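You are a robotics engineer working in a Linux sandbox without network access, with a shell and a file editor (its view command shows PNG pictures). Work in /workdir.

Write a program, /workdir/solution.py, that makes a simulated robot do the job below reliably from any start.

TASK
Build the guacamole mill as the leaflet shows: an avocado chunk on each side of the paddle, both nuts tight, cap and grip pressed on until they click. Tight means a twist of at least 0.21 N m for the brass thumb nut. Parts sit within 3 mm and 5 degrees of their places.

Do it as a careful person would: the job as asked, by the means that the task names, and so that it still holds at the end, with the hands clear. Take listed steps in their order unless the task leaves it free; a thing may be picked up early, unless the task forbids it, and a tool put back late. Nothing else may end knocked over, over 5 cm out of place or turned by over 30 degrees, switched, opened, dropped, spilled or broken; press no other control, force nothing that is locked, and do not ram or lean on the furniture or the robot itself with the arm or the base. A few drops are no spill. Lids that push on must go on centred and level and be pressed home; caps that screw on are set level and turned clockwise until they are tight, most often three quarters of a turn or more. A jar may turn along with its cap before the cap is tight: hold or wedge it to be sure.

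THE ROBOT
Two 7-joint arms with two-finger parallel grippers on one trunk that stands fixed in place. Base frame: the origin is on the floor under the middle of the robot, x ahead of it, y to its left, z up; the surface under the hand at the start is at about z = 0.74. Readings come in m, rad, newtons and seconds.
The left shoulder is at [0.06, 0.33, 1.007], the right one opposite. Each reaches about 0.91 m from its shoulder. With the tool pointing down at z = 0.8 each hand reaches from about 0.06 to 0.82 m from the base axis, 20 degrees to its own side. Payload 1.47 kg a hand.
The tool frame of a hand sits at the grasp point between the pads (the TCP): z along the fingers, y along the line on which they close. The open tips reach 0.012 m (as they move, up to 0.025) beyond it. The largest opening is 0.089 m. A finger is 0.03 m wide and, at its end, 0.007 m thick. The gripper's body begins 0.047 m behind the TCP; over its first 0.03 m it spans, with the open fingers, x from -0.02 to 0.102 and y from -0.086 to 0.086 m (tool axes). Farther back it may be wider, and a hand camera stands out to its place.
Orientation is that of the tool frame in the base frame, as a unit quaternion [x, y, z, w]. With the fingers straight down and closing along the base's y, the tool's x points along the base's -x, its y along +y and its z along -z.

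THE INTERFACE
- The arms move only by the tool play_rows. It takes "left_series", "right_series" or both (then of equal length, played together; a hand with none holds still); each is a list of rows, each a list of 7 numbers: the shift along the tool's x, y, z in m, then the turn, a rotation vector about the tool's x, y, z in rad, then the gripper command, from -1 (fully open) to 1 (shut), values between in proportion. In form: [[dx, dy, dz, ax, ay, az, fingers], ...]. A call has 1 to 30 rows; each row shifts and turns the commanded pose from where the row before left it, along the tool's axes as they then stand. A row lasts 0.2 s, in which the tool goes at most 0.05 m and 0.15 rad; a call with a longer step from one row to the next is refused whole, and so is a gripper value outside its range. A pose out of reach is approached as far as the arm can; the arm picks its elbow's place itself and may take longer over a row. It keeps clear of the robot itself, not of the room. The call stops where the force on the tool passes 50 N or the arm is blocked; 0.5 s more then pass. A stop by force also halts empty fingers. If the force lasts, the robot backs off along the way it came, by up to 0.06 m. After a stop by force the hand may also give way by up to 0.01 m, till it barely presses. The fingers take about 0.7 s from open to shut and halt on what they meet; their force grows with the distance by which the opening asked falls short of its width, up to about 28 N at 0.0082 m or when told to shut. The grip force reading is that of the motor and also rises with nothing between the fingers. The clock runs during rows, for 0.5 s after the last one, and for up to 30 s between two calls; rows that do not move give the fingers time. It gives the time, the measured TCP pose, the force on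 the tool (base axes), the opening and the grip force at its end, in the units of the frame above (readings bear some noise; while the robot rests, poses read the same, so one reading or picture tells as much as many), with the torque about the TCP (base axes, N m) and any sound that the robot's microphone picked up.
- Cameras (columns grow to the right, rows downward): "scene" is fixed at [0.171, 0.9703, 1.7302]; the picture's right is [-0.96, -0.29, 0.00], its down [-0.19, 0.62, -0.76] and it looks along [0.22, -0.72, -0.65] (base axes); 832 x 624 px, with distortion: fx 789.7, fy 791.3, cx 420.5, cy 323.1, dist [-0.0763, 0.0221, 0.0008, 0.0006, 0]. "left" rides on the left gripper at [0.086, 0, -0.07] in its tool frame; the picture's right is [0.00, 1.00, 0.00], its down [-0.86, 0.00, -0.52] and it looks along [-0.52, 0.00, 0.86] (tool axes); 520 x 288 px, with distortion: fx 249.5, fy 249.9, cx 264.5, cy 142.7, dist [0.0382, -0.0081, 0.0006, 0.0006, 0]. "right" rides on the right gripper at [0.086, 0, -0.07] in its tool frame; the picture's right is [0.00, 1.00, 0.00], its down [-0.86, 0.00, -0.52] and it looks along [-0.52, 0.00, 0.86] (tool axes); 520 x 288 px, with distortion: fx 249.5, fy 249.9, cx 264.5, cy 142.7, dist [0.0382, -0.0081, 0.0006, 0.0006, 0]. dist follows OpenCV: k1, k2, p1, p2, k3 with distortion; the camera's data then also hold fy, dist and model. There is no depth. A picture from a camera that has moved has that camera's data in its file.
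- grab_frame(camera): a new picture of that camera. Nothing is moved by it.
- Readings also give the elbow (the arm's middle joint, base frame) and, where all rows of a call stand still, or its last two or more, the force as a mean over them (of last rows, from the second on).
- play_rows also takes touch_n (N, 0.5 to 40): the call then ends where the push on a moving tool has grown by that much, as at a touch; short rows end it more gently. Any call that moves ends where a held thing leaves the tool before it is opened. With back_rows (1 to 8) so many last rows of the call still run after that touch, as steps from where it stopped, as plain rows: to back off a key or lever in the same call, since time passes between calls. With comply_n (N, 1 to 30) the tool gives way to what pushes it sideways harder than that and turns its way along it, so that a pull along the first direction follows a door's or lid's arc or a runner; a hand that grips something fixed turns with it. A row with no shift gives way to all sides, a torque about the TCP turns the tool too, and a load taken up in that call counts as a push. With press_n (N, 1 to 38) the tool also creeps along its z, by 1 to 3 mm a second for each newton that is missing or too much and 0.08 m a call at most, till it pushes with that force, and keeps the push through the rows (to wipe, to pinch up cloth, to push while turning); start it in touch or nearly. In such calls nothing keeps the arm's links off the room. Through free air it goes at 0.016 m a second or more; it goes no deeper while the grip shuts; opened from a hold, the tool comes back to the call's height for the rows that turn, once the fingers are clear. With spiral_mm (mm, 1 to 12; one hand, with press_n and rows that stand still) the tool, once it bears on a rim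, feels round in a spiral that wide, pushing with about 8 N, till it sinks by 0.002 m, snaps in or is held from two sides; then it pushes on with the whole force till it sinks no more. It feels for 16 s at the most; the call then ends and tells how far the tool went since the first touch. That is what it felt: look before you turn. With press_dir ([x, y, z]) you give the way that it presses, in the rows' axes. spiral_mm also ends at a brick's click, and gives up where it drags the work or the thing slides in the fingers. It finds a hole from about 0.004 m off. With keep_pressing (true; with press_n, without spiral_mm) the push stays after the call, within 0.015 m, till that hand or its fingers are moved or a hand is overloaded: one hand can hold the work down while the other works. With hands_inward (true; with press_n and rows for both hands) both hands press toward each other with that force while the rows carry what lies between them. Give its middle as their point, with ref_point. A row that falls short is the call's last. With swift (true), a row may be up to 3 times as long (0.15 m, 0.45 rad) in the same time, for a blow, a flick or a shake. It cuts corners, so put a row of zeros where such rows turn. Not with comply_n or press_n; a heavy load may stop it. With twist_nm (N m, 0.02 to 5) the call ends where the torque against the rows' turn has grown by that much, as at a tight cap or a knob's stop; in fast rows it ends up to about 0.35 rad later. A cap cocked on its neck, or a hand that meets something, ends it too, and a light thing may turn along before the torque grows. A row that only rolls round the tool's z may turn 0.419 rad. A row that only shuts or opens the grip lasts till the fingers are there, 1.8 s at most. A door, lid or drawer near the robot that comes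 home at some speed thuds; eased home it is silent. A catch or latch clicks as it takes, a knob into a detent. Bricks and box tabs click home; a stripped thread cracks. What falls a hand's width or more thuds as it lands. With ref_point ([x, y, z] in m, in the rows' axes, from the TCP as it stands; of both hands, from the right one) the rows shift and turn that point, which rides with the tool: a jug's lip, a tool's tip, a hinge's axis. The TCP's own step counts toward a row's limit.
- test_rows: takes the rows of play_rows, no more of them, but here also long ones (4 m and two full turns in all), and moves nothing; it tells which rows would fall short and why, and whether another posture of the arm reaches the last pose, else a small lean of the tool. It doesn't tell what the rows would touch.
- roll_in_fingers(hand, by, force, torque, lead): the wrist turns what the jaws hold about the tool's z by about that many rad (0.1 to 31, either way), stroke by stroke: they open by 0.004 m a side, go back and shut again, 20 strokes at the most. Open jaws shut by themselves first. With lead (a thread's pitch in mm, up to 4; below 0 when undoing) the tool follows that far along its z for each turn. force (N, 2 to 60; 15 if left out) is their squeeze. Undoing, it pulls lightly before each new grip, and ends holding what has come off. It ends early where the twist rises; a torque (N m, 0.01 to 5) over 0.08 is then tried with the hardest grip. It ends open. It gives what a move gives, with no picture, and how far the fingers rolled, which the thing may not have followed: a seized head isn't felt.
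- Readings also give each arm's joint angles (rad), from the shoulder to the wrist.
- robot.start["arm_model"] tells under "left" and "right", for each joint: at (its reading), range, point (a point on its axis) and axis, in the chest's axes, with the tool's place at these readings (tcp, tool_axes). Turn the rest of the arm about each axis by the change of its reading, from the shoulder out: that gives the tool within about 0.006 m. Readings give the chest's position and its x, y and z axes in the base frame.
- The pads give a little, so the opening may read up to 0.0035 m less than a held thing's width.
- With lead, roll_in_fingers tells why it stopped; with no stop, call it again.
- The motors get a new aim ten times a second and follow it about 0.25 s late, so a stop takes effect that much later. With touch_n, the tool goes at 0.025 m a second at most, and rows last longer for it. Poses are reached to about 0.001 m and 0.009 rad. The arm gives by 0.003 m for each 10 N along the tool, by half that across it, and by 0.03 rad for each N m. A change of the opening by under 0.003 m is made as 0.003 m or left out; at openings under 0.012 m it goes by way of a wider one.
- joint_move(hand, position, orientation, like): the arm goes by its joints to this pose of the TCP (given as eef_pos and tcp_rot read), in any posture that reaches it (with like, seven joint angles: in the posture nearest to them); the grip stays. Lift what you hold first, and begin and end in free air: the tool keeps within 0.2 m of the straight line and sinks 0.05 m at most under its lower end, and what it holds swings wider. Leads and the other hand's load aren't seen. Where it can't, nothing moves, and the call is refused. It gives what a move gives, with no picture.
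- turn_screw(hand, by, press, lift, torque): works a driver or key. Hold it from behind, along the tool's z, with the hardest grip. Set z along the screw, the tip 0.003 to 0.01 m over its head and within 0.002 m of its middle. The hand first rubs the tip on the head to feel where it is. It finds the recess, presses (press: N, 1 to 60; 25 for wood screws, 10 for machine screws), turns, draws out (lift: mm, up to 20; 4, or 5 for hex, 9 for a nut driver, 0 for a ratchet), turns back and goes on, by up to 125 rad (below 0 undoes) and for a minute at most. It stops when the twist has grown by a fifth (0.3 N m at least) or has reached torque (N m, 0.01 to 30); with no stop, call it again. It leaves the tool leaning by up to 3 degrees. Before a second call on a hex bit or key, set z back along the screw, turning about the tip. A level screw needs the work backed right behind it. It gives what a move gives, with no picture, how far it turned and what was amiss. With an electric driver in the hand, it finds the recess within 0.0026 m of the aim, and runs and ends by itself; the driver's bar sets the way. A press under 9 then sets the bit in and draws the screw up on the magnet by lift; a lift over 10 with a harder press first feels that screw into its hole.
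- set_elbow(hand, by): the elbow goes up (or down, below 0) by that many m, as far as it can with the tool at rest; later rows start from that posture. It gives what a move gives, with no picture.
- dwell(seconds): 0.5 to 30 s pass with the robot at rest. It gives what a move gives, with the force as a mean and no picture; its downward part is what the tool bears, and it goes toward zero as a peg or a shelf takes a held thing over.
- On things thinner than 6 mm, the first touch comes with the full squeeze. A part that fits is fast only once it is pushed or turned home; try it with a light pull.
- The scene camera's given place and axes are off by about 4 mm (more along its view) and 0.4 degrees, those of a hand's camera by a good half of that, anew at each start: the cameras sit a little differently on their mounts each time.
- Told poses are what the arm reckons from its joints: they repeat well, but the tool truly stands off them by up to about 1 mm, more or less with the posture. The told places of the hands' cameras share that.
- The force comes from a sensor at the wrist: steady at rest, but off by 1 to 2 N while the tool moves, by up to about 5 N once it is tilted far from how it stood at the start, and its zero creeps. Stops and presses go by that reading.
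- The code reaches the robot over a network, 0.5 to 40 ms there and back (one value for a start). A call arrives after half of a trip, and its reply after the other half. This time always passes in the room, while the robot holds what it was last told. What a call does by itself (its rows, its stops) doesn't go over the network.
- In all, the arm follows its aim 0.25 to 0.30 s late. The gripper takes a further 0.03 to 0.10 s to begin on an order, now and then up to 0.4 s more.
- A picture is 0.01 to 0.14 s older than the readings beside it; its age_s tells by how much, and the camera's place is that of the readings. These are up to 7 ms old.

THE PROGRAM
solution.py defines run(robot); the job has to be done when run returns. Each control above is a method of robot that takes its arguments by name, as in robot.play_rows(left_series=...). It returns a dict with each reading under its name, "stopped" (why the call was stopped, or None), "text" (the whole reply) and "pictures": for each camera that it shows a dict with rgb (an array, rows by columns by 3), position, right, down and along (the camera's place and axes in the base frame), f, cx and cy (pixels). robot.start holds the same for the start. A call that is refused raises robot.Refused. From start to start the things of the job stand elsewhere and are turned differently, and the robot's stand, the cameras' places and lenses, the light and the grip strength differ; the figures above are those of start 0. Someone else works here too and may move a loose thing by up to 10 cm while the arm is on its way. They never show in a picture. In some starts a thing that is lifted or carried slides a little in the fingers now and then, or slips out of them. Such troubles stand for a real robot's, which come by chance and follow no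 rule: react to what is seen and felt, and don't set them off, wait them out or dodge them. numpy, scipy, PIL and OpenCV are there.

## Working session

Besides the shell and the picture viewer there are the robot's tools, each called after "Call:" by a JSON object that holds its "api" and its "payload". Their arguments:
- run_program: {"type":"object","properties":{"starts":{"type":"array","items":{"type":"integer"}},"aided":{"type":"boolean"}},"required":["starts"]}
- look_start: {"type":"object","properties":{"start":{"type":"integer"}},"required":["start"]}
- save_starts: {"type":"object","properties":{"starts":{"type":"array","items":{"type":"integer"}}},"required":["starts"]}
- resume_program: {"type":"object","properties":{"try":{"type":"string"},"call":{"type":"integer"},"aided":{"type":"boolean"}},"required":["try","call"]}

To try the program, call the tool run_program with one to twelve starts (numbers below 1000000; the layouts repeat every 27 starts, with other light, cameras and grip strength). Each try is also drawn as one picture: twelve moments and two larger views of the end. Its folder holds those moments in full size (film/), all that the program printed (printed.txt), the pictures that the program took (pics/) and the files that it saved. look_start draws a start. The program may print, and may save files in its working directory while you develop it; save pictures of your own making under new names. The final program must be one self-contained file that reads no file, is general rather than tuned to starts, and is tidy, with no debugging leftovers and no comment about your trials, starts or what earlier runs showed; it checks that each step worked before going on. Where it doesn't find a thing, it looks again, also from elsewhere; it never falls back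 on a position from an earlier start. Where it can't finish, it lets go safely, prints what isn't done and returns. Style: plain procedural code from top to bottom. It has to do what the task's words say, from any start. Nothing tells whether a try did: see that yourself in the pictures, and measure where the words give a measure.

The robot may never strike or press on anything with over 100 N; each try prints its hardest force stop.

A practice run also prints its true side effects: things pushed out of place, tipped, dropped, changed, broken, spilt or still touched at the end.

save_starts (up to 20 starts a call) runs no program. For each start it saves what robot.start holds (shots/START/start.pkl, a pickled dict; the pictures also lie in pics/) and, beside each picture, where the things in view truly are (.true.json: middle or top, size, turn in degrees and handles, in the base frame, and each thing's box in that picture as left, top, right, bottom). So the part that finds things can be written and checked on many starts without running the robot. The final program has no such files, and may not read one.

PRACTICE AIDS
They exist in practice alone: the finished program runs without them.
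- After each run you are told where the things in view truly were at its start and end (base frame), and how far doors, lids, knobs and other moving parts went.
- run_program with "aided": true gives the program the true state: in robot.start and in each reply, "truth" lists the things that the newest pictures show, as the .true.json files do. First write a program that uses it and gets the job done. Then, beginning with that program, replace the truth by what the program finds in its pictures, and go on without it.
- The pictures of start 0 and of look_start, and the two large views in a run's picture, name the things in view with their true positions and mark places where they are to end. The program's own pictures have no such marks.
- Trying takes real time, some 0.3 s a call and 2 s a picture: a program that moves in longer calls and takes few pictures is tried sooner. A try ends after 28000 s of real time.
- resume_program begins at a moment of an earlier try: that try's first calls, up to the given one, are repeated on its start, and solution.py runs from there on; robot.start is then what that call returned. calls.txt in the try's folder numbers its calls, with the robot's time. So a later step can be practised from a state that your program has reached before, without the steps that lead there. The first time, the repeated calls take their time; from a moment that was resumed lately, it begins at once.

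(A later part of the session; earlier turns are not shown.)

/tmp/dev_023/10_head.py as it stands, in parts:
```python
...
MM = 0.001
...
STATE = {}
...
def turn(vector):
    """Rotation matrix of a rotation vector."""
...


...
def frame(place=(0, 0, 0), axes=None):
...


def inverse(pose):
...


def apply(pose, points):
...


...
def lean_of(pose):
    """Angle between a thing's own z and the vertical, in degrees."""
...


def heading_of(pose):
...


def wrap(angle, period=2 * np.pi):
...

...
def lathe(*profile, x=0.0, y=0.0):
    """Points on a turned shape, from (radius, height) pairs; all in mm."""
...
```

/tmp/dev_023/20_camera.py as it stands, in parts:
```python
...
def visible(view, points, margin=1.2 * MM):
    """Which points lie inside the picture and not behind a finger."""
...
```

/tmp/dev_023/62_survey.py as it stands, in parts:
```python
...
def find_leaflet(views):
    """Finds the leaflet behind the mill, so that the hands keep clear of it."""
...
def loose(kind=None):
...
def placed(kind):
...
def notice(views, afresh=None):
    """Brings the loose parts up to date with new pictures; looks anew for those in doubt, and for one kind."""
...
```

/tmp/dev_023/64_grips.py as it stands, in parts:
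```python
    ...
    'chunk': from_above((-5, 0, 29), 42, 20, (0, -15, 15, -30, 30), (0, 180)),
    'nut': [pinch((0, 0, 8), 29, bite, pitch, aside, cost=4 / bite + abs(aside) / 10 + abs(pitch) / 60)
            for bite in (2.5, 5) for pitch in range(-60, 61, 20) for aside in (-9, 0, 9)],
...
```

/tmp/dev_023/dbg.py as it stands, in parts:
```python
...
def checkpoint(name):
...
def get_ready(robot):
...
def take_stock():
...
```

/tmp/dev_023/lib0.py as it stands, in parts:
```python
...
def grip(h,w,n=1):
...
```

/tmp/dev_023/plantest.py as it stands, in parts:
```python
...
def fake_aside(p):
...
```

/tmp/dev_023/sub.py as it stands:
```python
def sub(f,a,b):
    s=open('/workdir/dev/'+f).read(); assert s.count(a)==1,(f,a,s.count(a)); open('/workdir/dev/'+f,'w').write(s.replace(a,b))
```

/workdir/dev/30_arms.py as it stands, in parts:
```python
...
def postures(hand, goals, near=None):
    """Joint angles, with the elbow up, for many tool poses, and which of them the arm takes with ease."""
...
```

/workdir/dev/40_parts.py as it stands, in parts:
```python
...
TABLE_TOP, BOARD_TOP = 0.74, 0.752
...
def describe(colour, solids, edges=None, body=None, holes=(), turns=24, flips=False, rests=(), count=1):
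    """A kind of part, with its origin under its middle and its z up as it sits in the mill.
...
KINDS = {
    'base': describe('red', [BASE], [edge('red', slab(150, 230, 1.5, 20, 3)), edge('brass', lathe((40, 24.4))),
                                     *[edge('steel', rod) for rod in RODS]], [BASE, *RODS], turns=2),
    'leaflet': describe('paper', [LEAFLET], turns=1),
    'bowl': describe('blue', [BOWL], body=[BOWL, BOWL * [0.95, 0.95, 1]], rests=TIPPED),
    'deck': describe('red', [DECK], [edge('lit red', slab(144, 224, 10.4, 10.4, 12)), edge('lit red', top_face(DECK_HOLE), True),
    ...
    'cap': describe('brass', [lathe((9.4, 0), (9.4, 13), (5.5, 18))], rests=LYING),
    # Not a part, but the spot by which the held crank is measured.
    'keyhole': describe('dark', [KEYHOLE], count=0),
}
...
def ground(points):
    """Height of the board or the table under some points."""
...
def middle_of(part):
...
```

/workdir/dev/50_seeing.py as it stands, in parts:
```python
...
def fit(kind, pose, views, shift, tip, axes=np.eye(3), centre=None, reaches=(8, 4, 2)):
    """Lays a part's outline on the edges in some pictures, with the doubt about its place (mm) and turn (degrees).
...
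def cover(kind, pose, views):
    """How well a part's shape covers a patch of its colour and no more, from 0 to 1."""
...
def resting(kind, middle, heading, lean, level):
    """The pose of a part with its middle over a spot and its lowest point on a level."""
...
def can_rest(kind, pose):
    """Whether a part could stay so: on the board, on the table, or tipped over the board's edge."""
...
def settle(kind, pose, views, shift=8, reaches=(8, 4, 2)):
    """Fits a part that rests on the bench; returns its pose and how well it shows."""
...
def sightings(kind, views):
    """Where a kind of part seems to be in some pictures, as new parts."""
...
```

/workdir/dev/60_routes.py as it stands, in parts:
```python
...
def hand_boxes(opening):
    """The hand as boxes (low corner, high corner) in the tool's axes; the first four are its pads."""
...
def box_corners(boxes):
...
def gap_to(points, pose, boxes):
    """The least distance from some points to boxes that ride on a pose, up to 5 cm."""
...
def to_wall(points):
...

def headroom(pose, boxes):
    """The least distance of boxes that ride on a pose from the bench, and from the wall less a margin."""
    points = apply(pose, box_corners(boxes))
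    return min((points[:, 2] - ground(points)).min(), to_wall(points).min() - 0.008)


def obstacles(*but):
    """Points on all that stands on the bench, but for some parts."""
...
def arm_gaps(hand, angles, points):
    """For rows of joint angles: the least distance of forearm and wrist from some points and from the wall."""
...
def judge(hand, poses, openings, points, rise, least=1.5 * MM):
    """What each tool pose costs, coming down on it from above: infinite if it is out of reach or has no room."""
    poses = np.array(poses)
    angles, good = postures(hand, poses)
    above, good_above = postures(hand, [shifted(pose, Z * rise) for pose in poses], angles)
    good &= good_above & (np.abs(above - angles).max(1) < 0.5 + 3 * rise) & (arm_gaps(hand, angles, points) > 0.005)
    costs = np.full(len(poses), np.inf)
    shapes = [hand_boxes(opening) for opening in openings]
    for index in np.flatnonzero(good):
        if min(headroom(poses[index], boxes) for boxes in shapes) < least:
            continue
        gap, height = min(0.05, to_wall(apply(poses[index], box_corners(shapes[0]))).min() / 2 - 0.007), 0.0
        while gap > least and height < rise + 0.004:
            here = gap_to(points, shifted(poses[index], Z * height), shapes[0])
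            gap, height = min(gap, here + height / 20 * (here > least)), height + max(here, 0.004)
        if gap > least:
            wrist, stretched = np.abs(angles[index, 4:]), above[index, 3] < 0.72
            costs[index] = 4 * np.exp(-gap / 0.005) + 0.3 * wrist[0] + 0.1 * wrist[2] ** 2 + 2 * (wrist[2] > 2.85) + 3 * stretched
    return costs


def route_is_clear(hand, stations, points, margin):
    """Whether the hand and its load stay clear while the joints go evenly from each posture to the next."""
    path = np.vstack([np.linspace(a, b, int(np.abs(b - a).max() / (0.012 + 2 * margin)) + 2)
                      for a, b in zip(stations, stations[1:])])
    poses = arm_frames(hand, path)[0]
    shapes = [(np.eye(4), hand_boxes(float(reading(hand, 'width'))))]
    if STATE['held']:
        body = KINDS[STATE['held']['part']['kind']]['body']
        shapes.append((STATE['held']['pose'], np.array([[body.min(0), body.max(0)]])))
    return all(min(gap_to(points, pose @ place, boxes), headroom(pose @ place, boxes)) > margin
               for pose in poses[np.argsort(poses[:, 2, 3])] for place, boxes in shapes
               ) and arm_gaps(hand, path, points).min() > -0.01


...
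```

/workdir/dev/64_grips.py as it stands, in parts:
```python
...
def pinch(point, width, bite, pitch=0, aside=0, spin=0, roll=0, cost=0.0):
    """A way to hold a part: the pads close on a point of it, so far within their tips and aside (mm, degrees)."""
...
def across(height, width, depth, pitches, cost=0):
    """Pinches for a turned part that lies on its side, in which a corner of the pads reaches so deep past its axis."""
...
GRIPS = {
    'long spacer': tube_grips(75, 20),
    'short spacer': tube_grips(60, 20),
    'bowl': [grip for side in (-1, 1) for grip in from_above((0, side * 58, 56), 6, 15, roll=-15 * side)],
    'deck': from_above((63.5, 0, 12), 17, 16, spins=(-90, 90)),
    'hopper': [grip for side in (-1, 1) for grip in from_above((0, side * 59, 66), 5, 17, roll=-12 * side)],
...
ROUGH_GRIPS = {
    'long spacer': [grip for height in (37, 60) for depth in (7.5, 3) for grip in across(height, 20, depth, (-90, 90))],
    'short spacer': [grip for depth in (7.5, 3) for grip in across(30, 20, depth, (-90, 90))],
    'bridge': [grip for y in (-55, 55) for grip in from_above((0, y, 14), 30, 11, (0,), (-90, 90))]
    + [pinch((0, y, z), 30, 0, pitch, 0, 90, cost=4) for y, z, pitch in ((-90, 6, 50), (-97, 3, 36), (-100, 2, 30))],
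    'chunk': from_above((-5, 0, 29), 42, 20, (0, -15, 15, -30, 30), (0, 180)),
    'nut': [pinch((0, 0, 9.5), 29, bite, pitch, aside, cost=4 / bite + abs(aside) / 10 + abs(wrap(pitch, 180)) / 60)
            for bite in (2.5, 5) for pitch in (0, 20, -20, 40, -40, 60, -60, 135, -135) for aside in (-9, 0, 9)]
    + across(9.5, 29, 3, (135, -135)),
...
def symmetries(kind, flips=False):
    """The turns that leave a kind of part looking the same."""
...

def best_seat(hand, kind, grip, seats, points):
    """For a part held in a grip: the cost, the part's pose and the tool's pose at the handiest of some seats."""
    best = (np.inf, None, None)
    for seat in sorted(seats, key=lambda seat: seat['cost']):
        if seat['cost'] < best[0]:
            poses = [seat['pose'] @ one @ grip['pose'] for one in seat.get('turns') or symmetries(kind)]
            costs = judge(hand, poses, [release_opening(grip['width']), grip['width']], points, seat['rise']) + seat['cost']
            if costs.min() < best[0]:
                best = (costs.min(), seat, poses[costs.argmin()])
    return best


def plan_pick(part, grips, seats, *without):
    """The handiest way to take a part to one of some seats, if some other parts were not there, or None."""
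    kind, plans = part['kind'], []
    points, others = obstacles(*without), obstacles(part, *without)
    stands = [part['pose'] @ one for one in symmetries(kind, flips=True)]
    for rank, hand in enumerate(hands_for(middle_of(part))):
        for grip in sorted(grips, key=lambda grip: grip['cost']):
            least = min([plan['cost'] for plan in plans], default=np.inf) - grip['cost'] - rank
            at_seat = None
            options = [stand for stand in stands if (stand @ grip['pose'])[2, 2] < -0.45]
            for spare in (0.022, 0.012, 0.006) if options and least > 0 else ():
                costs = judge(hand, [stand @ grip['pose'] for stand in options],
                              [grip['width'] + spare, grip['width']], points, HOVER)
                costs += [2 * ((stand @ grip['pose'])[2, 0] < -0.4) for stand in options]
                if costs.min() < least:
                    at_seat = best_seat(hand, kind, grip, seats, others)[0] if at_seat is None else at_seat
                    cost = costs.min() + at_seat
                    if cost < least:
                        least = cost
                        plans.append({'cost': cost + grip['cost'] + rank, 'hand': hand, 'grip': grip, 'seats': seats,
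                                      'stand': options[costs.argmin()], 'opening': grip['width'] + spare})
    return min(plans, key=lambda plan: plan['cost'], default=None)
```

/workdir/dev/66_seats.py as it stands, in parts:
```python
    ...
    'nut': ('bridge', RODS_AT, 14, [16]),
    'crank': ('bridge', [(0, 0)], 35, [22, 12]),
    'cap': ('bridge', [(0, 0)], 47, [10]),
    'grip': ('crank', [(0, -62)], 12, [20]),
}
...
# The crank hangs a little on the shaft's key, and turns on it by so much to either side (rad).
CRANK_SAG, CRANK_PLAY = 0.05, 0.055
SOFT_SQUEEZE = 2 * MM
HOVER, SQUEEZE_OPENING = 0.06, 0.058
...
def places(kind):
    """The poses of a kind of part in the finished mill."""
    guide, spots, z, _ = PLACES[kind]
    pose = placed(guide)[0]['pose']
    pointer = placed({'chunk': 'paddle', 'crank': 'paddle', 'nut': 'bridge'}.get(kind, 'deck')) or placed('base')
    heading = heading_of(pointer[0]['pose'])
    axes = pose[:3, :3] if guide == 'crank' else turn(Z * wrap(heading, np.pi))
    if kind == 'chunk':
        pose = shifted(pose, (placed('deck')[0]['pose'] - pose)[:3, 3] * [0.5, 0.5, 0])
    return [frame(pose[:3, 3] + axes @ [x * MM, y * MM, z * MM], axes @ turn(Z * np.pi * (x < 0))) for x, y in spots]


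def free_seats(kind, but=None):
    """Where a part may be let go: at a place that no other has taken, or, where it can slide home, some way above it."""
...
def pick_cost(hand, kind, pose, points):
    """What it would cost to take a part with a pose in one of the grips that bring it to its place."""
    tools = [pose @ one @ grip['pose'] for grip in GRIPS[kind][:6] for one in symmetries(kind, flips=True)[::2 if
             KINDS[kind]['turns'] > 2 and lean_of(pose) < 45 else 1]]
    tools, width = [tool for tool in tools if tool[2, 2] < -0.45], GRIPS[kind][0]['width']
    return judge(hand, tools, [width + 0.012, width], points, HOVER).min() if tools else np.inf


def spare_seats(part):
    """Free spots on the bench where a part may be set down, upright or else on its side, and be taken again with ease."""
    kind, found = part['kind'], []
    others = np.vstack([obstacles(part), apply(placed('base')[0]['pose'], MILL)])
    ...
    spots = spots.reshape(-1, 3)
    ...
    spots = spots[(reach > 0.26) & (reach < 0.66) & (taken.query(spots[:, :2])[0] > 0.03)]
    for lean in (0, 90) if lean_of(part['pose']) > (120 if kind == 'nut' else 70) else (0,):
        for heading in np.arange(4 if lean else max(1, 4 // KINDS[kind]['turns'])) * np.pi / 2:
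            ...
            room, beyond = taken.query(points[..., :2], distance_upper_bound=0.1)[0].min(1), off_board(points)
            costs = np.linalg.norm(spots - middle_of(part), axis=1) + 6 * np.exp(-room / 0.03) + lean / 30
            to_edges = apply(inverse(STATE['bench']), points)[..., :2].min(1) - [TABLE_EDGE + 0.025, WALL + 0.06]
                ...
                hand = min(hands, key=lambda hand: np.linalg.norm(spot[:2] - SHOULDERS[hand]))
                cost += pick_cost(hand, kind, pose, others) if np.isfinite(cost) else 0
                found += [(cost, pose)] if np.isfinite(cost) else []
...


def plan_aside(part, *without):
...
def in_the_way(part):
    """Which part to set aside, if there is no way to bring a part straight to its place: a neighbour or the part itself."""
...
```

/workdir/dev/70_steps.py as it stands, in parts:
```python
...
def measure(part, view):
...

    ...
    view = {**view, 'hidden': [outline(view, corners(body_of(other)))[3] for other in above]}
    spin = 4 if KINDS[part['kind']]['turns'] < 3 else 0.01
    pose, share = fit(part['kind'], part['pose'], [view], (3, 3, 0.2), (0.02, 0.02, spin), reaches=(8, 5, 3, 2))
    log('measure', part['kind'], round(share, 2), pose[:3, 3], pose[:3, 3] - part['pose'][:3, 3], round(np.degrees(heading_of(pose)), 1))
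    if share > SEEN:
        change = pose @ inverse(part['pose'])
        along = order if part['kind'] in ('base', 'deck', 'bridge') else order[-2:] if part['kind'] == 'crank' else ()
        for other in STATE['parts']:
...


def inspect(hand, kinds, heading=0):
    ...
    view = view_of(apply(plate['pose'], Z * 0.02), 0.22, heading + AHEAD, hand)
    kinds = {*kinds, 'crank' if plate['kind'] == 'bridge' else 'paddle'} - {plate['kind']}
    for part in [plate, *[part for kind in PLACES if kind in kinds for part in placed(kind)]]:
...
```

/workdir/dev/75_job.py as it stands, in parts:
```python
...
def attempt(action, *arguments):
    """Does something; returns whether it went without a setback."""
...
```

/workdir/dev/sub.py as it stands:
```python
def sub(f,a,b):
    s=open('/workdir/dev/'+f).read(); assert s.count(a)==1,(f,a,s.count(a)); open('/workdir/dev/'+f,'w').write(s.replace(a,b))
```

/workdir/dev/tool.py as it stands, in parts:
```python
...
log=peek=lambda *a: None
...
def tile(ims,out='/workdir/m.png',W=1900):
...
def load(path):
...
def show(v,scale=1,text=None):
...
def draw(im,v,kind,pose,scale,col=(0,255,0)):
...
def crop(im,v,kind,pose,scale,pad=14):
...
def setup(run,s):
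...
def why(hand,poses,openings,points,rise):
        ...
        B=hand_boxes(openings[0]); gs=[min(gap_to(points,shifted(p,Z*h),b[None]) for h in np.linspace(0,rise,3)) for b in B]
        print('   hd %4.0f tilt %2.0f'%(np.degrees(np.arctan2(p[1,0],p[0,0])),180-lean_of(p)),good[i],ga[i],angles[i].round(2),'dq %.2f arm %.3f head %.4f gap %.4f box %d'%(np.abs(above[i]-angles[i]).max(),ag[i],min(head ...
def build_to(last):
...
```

View /workdir/m.png

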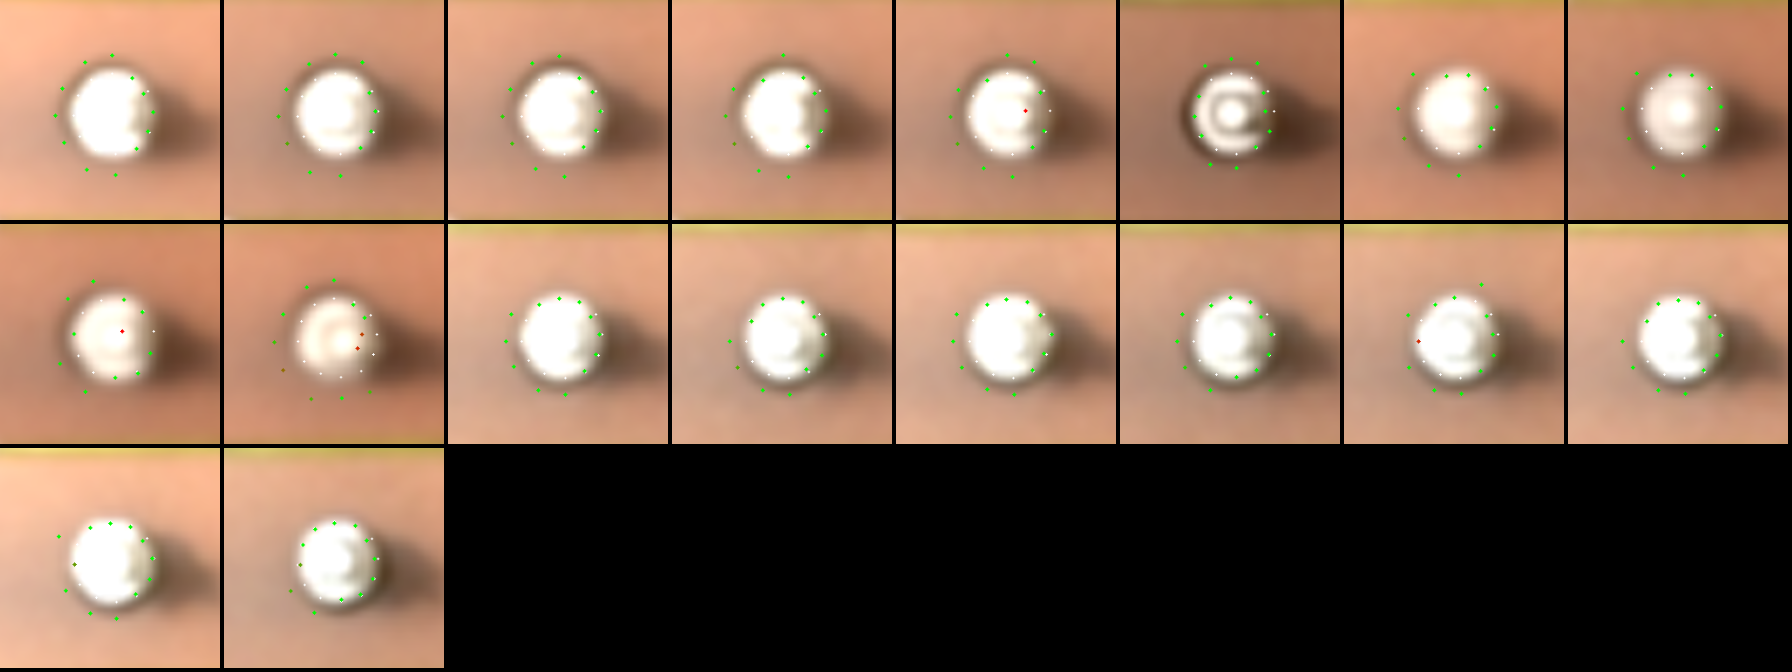

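```bash
cd /workdir; cat > /tmp/e3.py <<'E'
exec(open('/workdir/dev/sub.py').read())
sub('40_parts.py', """    # Not a part, but the spot by which the held crank is measured.
""", """    # Not parts, but the spots by which paddle and crank are measured where they have to meet.
    'shaft': describe('light', [lathe((4.8, 106))], count=0),
""")
sub('66_seats.py', """    'crank': ('bridge', [(0, 0)], 35, [22, 12]),
    'cap': ('bridge', [(0, 0)], 47, [10]),
""", """    'crank': ('paddle', [(0, 0)], 106, [22, 12]),
    'cap': ('crank', [(0, 0)], 12, [10]),
""")
sub('66_seats.py', """    heading = heading_of(pointer[0]['pose'])
    axes = pose[:3, :3] if guide == 'crank' else turn(Z * wrap(heading, np.pi))
""", """    level = turn(Z * wrap(heading_of(pointer[0]['pose']), np.pi))
    axes = pose[:3, :3] if guide == 'crank' else level
""")
sub('66_seats.py', """    return [frame(pose[:3, 3] + axes @ [x * MM, y * MM, z * MM], axes @ turn(Z * np.pi * (x < 0))) for x, y in spots]
""", """    return [frame(pose[:3, 3] + axes @ [x * MM, y * MM, z * MM], axes if kind == 'grip' else level @ turn(Z * np.pi * (x < 0)))
            for x, y in spots]
""")
sub('66_seats.py', "CRANK_SAG, CRANK_PLAY = 0.05, 0.055", "CRANK_SAG, CRANK_PLAY = 0.06, 0.05")
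f = '70_steps.py'
sub(f, """    spin = 4 if KINDS[part['kind']]['turns'] < 3 else 0.01
    pose, share = fit(part['kind'], part['pose'], [view], (3, 3, 0.2), (0.02, 0.02, spin), reaches=(8, 5, 3, 2))
""", """    spin = 4 if KINDS[part['kind']]['turns'] < 3 else 0.01
    if part['kind'] == 'paddle' and placed('bridge'):
        pose, share = fit('shaft', part['pose'], [{**view, 'hidden': ()}], (2, 2, 0.01), (0.01, 0.01, 0.01), reaches=(5, 3, 2))
    else:
        pose, share = fit(part['kind'], part['pose'], [view], (3, 3, 0.2), (0.02, 0.02, spin), reaches=(8, 5, 3, 2))
""")
sub(f, "'crank' if plate['kind'] == 'bridge' else 'paddle'}", "'crank' if placed('crank') else 'paddle'}")
E
python3 /tmp/e3.py; cat > /tmp/q7.py <<'E'
exec(open('/workdir/dev/tool.py').read())
V=setup('011_start41',41); find_leaflet(V); notice(V)
for p in loose('nut'): print(p['score'],apply(inverse(STATE['bench']),middle_of(p)),lean_of(p['pose']),p['pose'][:3,2])
p=max(loose('nut'),key=lambda p:lean_of(p['pose']))
ims=[]
for v in V:
    if visible(v,middle_of(p)[None])[0]:
        im=show(v,6); c=crop(im,v,'nut',p['pose'],6); draw(im,v,'nut',p['pose'],6); ims+=[c,crop(im,v,'nut',p['pose'],6)]
tile(ims,W=1800)
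build_to('nut') if 0 else None
pickle.dump({k:v for k,v in STATE.items() if k in('parts','bench')},open('/tmp/s41.pkl','wb'))
pl=plan_aside(p); print(pl and (pl['cost'],pl['hand'],pl['grip']))
print(len(spare_seats(p)))
E
python3 /tmp/q7.py
```

```text
0.8692446545135712 [-0.211  -0.3446  0.007 ] 0.000456343411585539 [-0.  0.  1.]
0.7133361488550725 [-0.0354 -0.4488  0.0025] 89.80008480308793 [0.0406 0.9992 0.0035]
None
24
```

View /workdir/m.png

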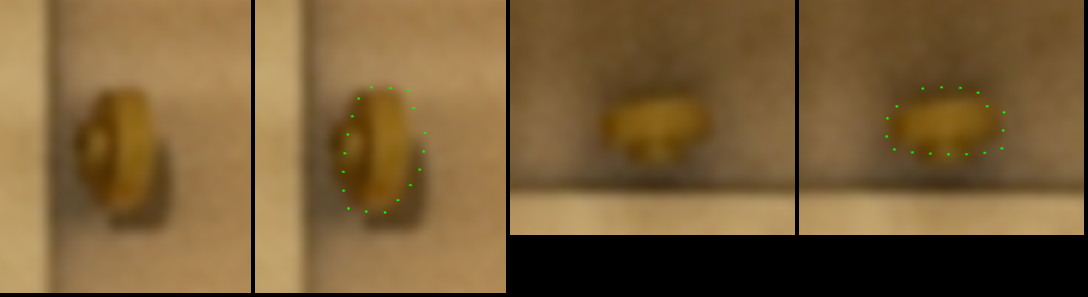

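```bash
cd /workdir; cat > /tmp/q8.py <<'E'
exec(open('/workdir/dev/tool.py').read())
V=setup('011_start41',41); STATE.update(pickle.load(open('/tmp/s41.pkl','rb')))
p=max(loose('nut'),key=lambda p:lean_of(p['pose']))
for s in sightings('nut',V):
    if s['pose'][1,3]<-0.5: print('%.2f'%s['score'],middle_of(s),round(lean_of(s['pose'])),s['pose'][:3,2])
g=resting('nut',middle_of(p)+[0,0.003,0],-np.pi/2,90,TABLE_TOP); print('cover',cover('nut',g,V),can_rest('nut',g))
g,sc=settle('nut',g,V,3,(5,3,2)); print(sc,g[:3,2],apply(g,KINDS['nut']['middle']),cover('nut',g,V),can_rest('nut',g))
print('wrong cover',cover('nut',p['pose'],V))
p['pose']=g
seats=spare_seats(p); pts=obstacles(); oth=obstacles(p)
stands=[g@one for one in symmetries('nut')]
for gr in GRIPS['nut']+ROUGH_GRIPS['nut']:
    opt=[s@gr['pose'] for s in stands if (s@gr['pose'])[2,2]<-0.45]
    if not opt: continue
    c=judge('right',opt,[gr['width']+0.012,gr['width']],pts,HOVER).min()
    b=best_seat('right','nut',gr,seats,oth)
    print('pitch %4.0f'%np.degrees(np.arctan2(gr['pose'][0,2],-gr['pose'][2,2])),gr['pose'][:3,3],'pick %.1f'%c,'seat %.1f'%b[0],b[1] and (b[1]['short'],round(lean_of(b[1]['pose']))))
E
python3 /tmp/q8.py
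```

```text
0.46 [ 0.4791 -0.5476  0.747 ] 180 [ 0.0002  0.     -1.    ]
0.56 [ 0.48   -0.5459  0.7504] 38 [ 0.257  -0.5589  0.7884]
0.59 [ 0.4797 -0.5457  0.7518] 46 [ 0.3149 -0.6463  0.6951]
0.49 [ 0.4805 -0.548   0.747 ] 0 [0. 0. 1.]
0.71 [ 0.4805 -0.5492  0.7546] 90 [0.0406 0.9992 0.0035]
0.69 [ 0.4801 -0.5445  0.7546] 90 [ 0.1361 -0.9907 -0.0015]
cover 0.8040657213756016 True
0.7076389268932468 [ 0.1244 -0.9922 -0.0031] [ 0.4802 -0.5444  0.7545] 0.7621061518078758 True
wrong cover 0.7769973221279326
pitch   40 [-0.0071  0.      0.0319] pick inf seat 2.6 (0, 0)
pitch   40 [-0.014   0.      0.0261] pick inf seat 2.7 (0.005, 0)
pitch   40 [-0.0209  0.      0.0204] pick inf seat 3.2 (0.012, 0)
pitch  -40 [0.0209 0.     0.0204] pick inf seat 2.8 (0.012, 0)
pitch  -40 [0.014  0.     0.0261] pick inf seat 2.3 (0.005, 0)
pitch  -40 [0.0071 0.     0.0319] pick inf seat 2.1 (0, 0)
pitch   60 [-0.0143  0.      0.0282] pick inf seat 3.1 (0, 0)
pitch   60 [-0.0188  0.      0.0204] pick inf seat 4.2 (0.009, 0)
pitch   60 [-0.0233  0.      0.0126] pick inf seat inf None
pitch  -60 [0.0233 0.     0.0126] pick inf seat inf None
pitch  -60 [0.0188 0.     0.0204] pick inf seat inf None
pitch  -60 [0.0143 0.     0.0282] pick inf seat inf None
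pitch  135 [-0.0217  0.      0.0005] pick inf seat inf None
pitch  135 [-0.0154  0.     -0.0059] pick inf seat inf None
pitch  135 [-0.009   0.     -0.0122] pick inf seat inf None
pitch -135 [ 0.009   0.     -0.0122] pick inf seat inf None
pitch -135 [ 0.0154  0.     -0.0059] pick inf seat inf None
pitch -135 [0.0217 0.     0.0005] pick inf seat inf None
pitch   40 [-0.0055  0.      0.03  ] pick inf seat 2.7 (0, 0)
pitch   40 [-0.0124  0.      0.0242] pick inf seat 3.2 (0.009, 0)
pitch   40 [-0.0193  0.      0.0184] pick inf seat 3.3 (0.012, 0)
pitch  -40 [0.0193 0.     0.0184] pick inf seat 2.8 (0.012, 0)
pitch  -40 [0.0124 0.     0.0242] pick inf seat 2.8 (0.009, 0)
pitch  -40 [0.0055 0.     0.03  ] pick inf seat 2.2 (0, 0)
pitch   60 [-0.0121  0.      0.0269] pick inf seat 3.2 (0, 0)
pitch   60 [-0.0166  0.      0.0191] pick inf seat 4.0 (0.009, 0)
pitch   60 [-0.0211  0.      0.0113] pick inf seat inf None
pitch  -60 [0.0211 0.     0.0113] pick inf seat inf None
pitch  -60 [0.0166 0.     0.0191] pick inf seat inf None
pitch  -60 [0.0121 0.     0.0269] pick inf seat inf None
pitch  135 [-0.02    0.      0.0023] pick inf seat inf None
pitch  135 [-0.0136  0.     -0.0041] pick inf seat inf None
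pitch  135 [-0.0072  0.     -0.0105] pick inf seat inf None
pitch -135 [ 0.0072  0.     -0.0105] pick inf seat inf None
pitch -135 [ 0.0136  0.     -0.0041] pick inf seat inf None
pitch -135 [0.02   0.     0.0023] pick inf seat inf None
pitch  135 [-0.0247  0.      0.003 ] pick inf seat inf None
pitch -135 [0.0247 0.     0.003 ] pick inf seat inf None
```

```bash
cd /workdir; cat > /tmp/e4.py <<'E'
exec(open('/workdir/dev/sub.py').read())
sub('64_grips.py', "(0, 20, -20, 40, -40, 60, -60, 135, -135)", "(0, 20, -20, 40, -40, 60, -60, 90, -90, 135, -135)")
sub('66_seats.py', '''    """What it would cost to take a part with a pose in one of the grips that bring it to its place."""
    tools = [pose @ one @ grip['pose'] for grip in GRIPS[kind][:6] for one in symmetries(kind, flips=True)[::2 if
             KINDS[kind]['turns'] > 2 and lean_of(pose) < 45 else 1]]
''', '''    """What it would cost to take a part with a pose in a grip that brings it to its place, or stands a nut up."""
    lying = lean_of(pose) > 45
    grips = across(9.5, 29, 3, (45, -45)) if kind == 'nut' and lying else GRIPS[kind][:6]
    turns = symmetries(kind, flips=True)[::2 if KINDS[kind]['turns'] > 2 and not lying else 1]
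    tools = [pose @ one @ grip['pose'] for grip in grips for one in turns]
''')
sub('66_seats.py', "> (120 if kind == 'nut' else 70) else", "> 70 else")
E
python3 /tmp/e4.py; cat > /tmp/q9.py <<'E'
exec(open('/workdir/dev/plantest.py').read().split("if __name__")[0])
V=setup('011_start41',41); 
for lean,level,at_ in ((90,TABLE_TOP,None),(180,BOARD_TOP,[0.45,-0.42,0])):
    STATE.update(pickle.load(open('/tmp/s41.pkl','rb')))
    build_to('nut')
    p=max(loose('nut'),key=lambda p:lean_of(p['pose']))
    p['pose']=resting('nut',middle_of(p)+[0,0.004,0] if at_ is None else np.array(at_),-np.pi/2,lean,level)
    for k in range(4):
        t0=time.time(); pl=plan_pick(p,GRIPS['nut'],free_seats('nut'))
        if pl: print('pick',pl['cost']); break
        q=in_the_way(p) or p
        print(fake_aside(q),round(lean_of(p['pose'])),p['pose'][:3,2].round(2),'%.0fs'%(time.time()-t0))
E
python3 /tmp/q9.py
```

```text
 nut>[ 169 -430] 90 [-1.  0.  0.] 15s
 nut>[ 169 -300] 90 [-1.  0.  0.] 41s
 nut>[ 169 -430] 90 [0. 1. 0.] 31s
 nut>[-130 -220] 0 [0. 0. 1.] 39s
 nut:NOASIDE 180 [ 0. -0. -1.] 4s
 nut:NOASIDE 180 [ 0. -0. -1.] 4s
 nut:NOASIDE 180 [ 0. -0. -1.] 4s
 nut:NOASIDE 180 [ 0. -0. -1.] 4s
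```

```bash
cd /workdir; cat > /tmp/e5.py <<'E'
exec(open('/workdir/dev/sub.py').read())
sub('64_grips.py', """(0, 20, -20, 40, -40, 60, -60, 90, -90, 135, -135) for aside in (-9, 0, 9)]
    + across(9.5, 29, 3, (135, -135)),""", """(0, 20, -20, 40, -40, 60, -60, 90, -90) for aside in (-9, 0, 9)]
    + [pinch((0, 0, 12), 29, 0, pitch, 15 * np.sign(pitch), cost=4) for pitch in (120, -120, 130, -130)],""")
sub('64_grips.py', "abs(wrap(pitch, 180)) / 60", "abs(pitch) / 60")
sub('66_seats.py', "+ 6 * np.exp(-room / 0.03) + lean / 30", "+ 6 * np.exp(-room / 0.03)")
sub('66_seats.py', "                cost += pick_cost(hand, kind, pose, others) if np.isfinite(cost) else 0", "                cost += pick_cost(hand, kind, pose, others) + lean / (8 if kind == 'nut' else 30) if np.isfinite(cost) else 0")
E
python3 /tmp/e5.py; python3 /tmp/q9.py
```

```text
 nut>[ 169 -430] 90 [-1.  0.  0.] 14s
 nut>[-129 -220] 0 [-0.  0.  1.] 42s
pick 2.0254736234352015
 nut>[-140 -210] 90 [-0. -1.  0.] 11s
 nut>[ 180 -309] 0 [-0. -0.  1.] 46s
pick 2.0273061364800737
```

```bash
cd /workdir; cat > /tmp/e6.py <<'E'
exec(open('/workdir/dev/sub.py').read())
sub('64_grips.py', """def best_seat(hand, kind, grip, seats, points):""", """def best_seat(hand, kind, grip, seats, points, limit=np.inf):""")
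sub('64_grips.py', "    best = (np.inf, None, None)", "    best = (limit, None, None)")
sub('64_grips.py', "for one in seat.get('turns') or symmetries(kind)]", "for one in symmetries(kind)]")
sub('64_grips.py', "best_seat(hand, kind, grip, seats, others)[0] if", "best_seat(hand, kind, grip, seats, others, least)[0] if")
sub('60_routes.py', """    poses = np.array(poses)
    angles, good = postures(hand, poses)
""", """    poses, costs, shapes = np.array(poses), np.full(len(poses), np.inf), [hand_boxes(opening) for opening in openings]
    roomy = np.min([headroom(poses, boxes) for boxes in shapes], 0) > least
    if not roomy.any():
        return costs
    angles, good = postures(hand, poses)
""")
sub('60_routes.py', """    costs = np.full(len(poses), np.inf)
    shapes = [hand_boxes(opening) for opening in openings]
    for index in np.flatnonzero(good):
        if min(headroom(poses[index], boxes) for boxes in shapes) < least:
            continue
""", """    for index in np.flatnonzero(good & roomy):
""")
sub('60_routes.py', '''def headroom(pose, boxes):
    """The least distance of boxes that ride on a pose from the bench, and from the wall less a margin."""
    points = apply(pose, box_corners(boxes))
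    return min((points[:, 2] - ground(points)).min(), to_wall(points).min() - 0.008)
''', '''def headroom(poses, boxes):
    """For each pose, the least distance of boxes that ride on it from the bench, and from the wall less a margin."""
    points = box_corners(boxes) @ poses[:, :3, :3].transpose(0, 2, 1) + poses[:, None, :3, 3]
    return np.minimum(points[..., 2] - ground(points), to_wall(points) - 0.008).min(1)
''')
sub('60_routes.py', """    return all(min(gap_to(points, pose @ place, boxes), headroom(pose @ place, boxes)) > margin
               for pose in poses[np.argsort(poses[:, 2, 3])] for place, boxes in shapes
               ) and arm_gaps(hand, path, points).min() > -0.01
""", """    return (all(headroom(poses @ place, boxes).min() > margin for place, boxes in shapes)
            and all(gap_to(points, pose @ place, boxes) > margin for pose in poses[np.argsort(poses[:, 2, 3])] for place, boxes in shapes)
            and arm_gaps(hand, path, points).min() > -0.01)
""")
E
python3 /tmp/e6.py; sed -i 's/min(headroom(p,hand_boxes(o))/min(headroom(p[None],hand_boxes(o))[0]/' dev/tool.py; grep -n "headroom" dev/[1-7]*.py; python3 /tmp/q9.py
cat > dev/t3.py <<'E'


def run(robot):
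    get_ready(robot)
    take_stock()
    log(checkpoint('look'))
    for kind in ('grip', 'cap'):
        attempt(find, kind)
        log('RESULT', kind, [(middle_of(p), p['pose'][:3, 2]) for p in loose(kind)])
    for _ in range(3):
        odd = [p for p in loose('nut') if lean_of(p['pose']) > 4]
        if not odd:
            break
        log(checkpoint('nut'))
        if not attempt(set_aside, odd[0]):
            attempt(recover)
            continue
        attempt(close_look, [p for p in loose('nut') if p.get('hand')][-1])
    if not odd and _ == 0:
        attempt(close_look, loose('nut')[0])
    log('RESULT nuts', [(middle_of(p), round(lean_of(p['pose']))) for p in loose('nut')])
E
dev/build.sh dev/dbg.py dev/t3.py
```

```text
dev/60_routes.py:45:def headroom(poses, boxes):
dev/60_routes.py:71:    roomy = np.min([headroom(poses, boxes) for boxes in shapes], 0) > least
dev/60_routes.py:97:    return (all(headroom(poses @ place, boxes).min() > margin for place, boxes in shapes)
 nut>[ 169 -430] 90 [-1.  0.  0.] 4s
 nut>[-129 -220] 0 [-0.  0.  1.] 12s
pick 2.0254736234352015
 nut>[-140 -210] 90 [-0. -1.  0.] 4s
 nut>[ 180 -309] 0 [-0. -0.  1.] 10s
pick 2.0273061364800737
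1942 solution.py
```

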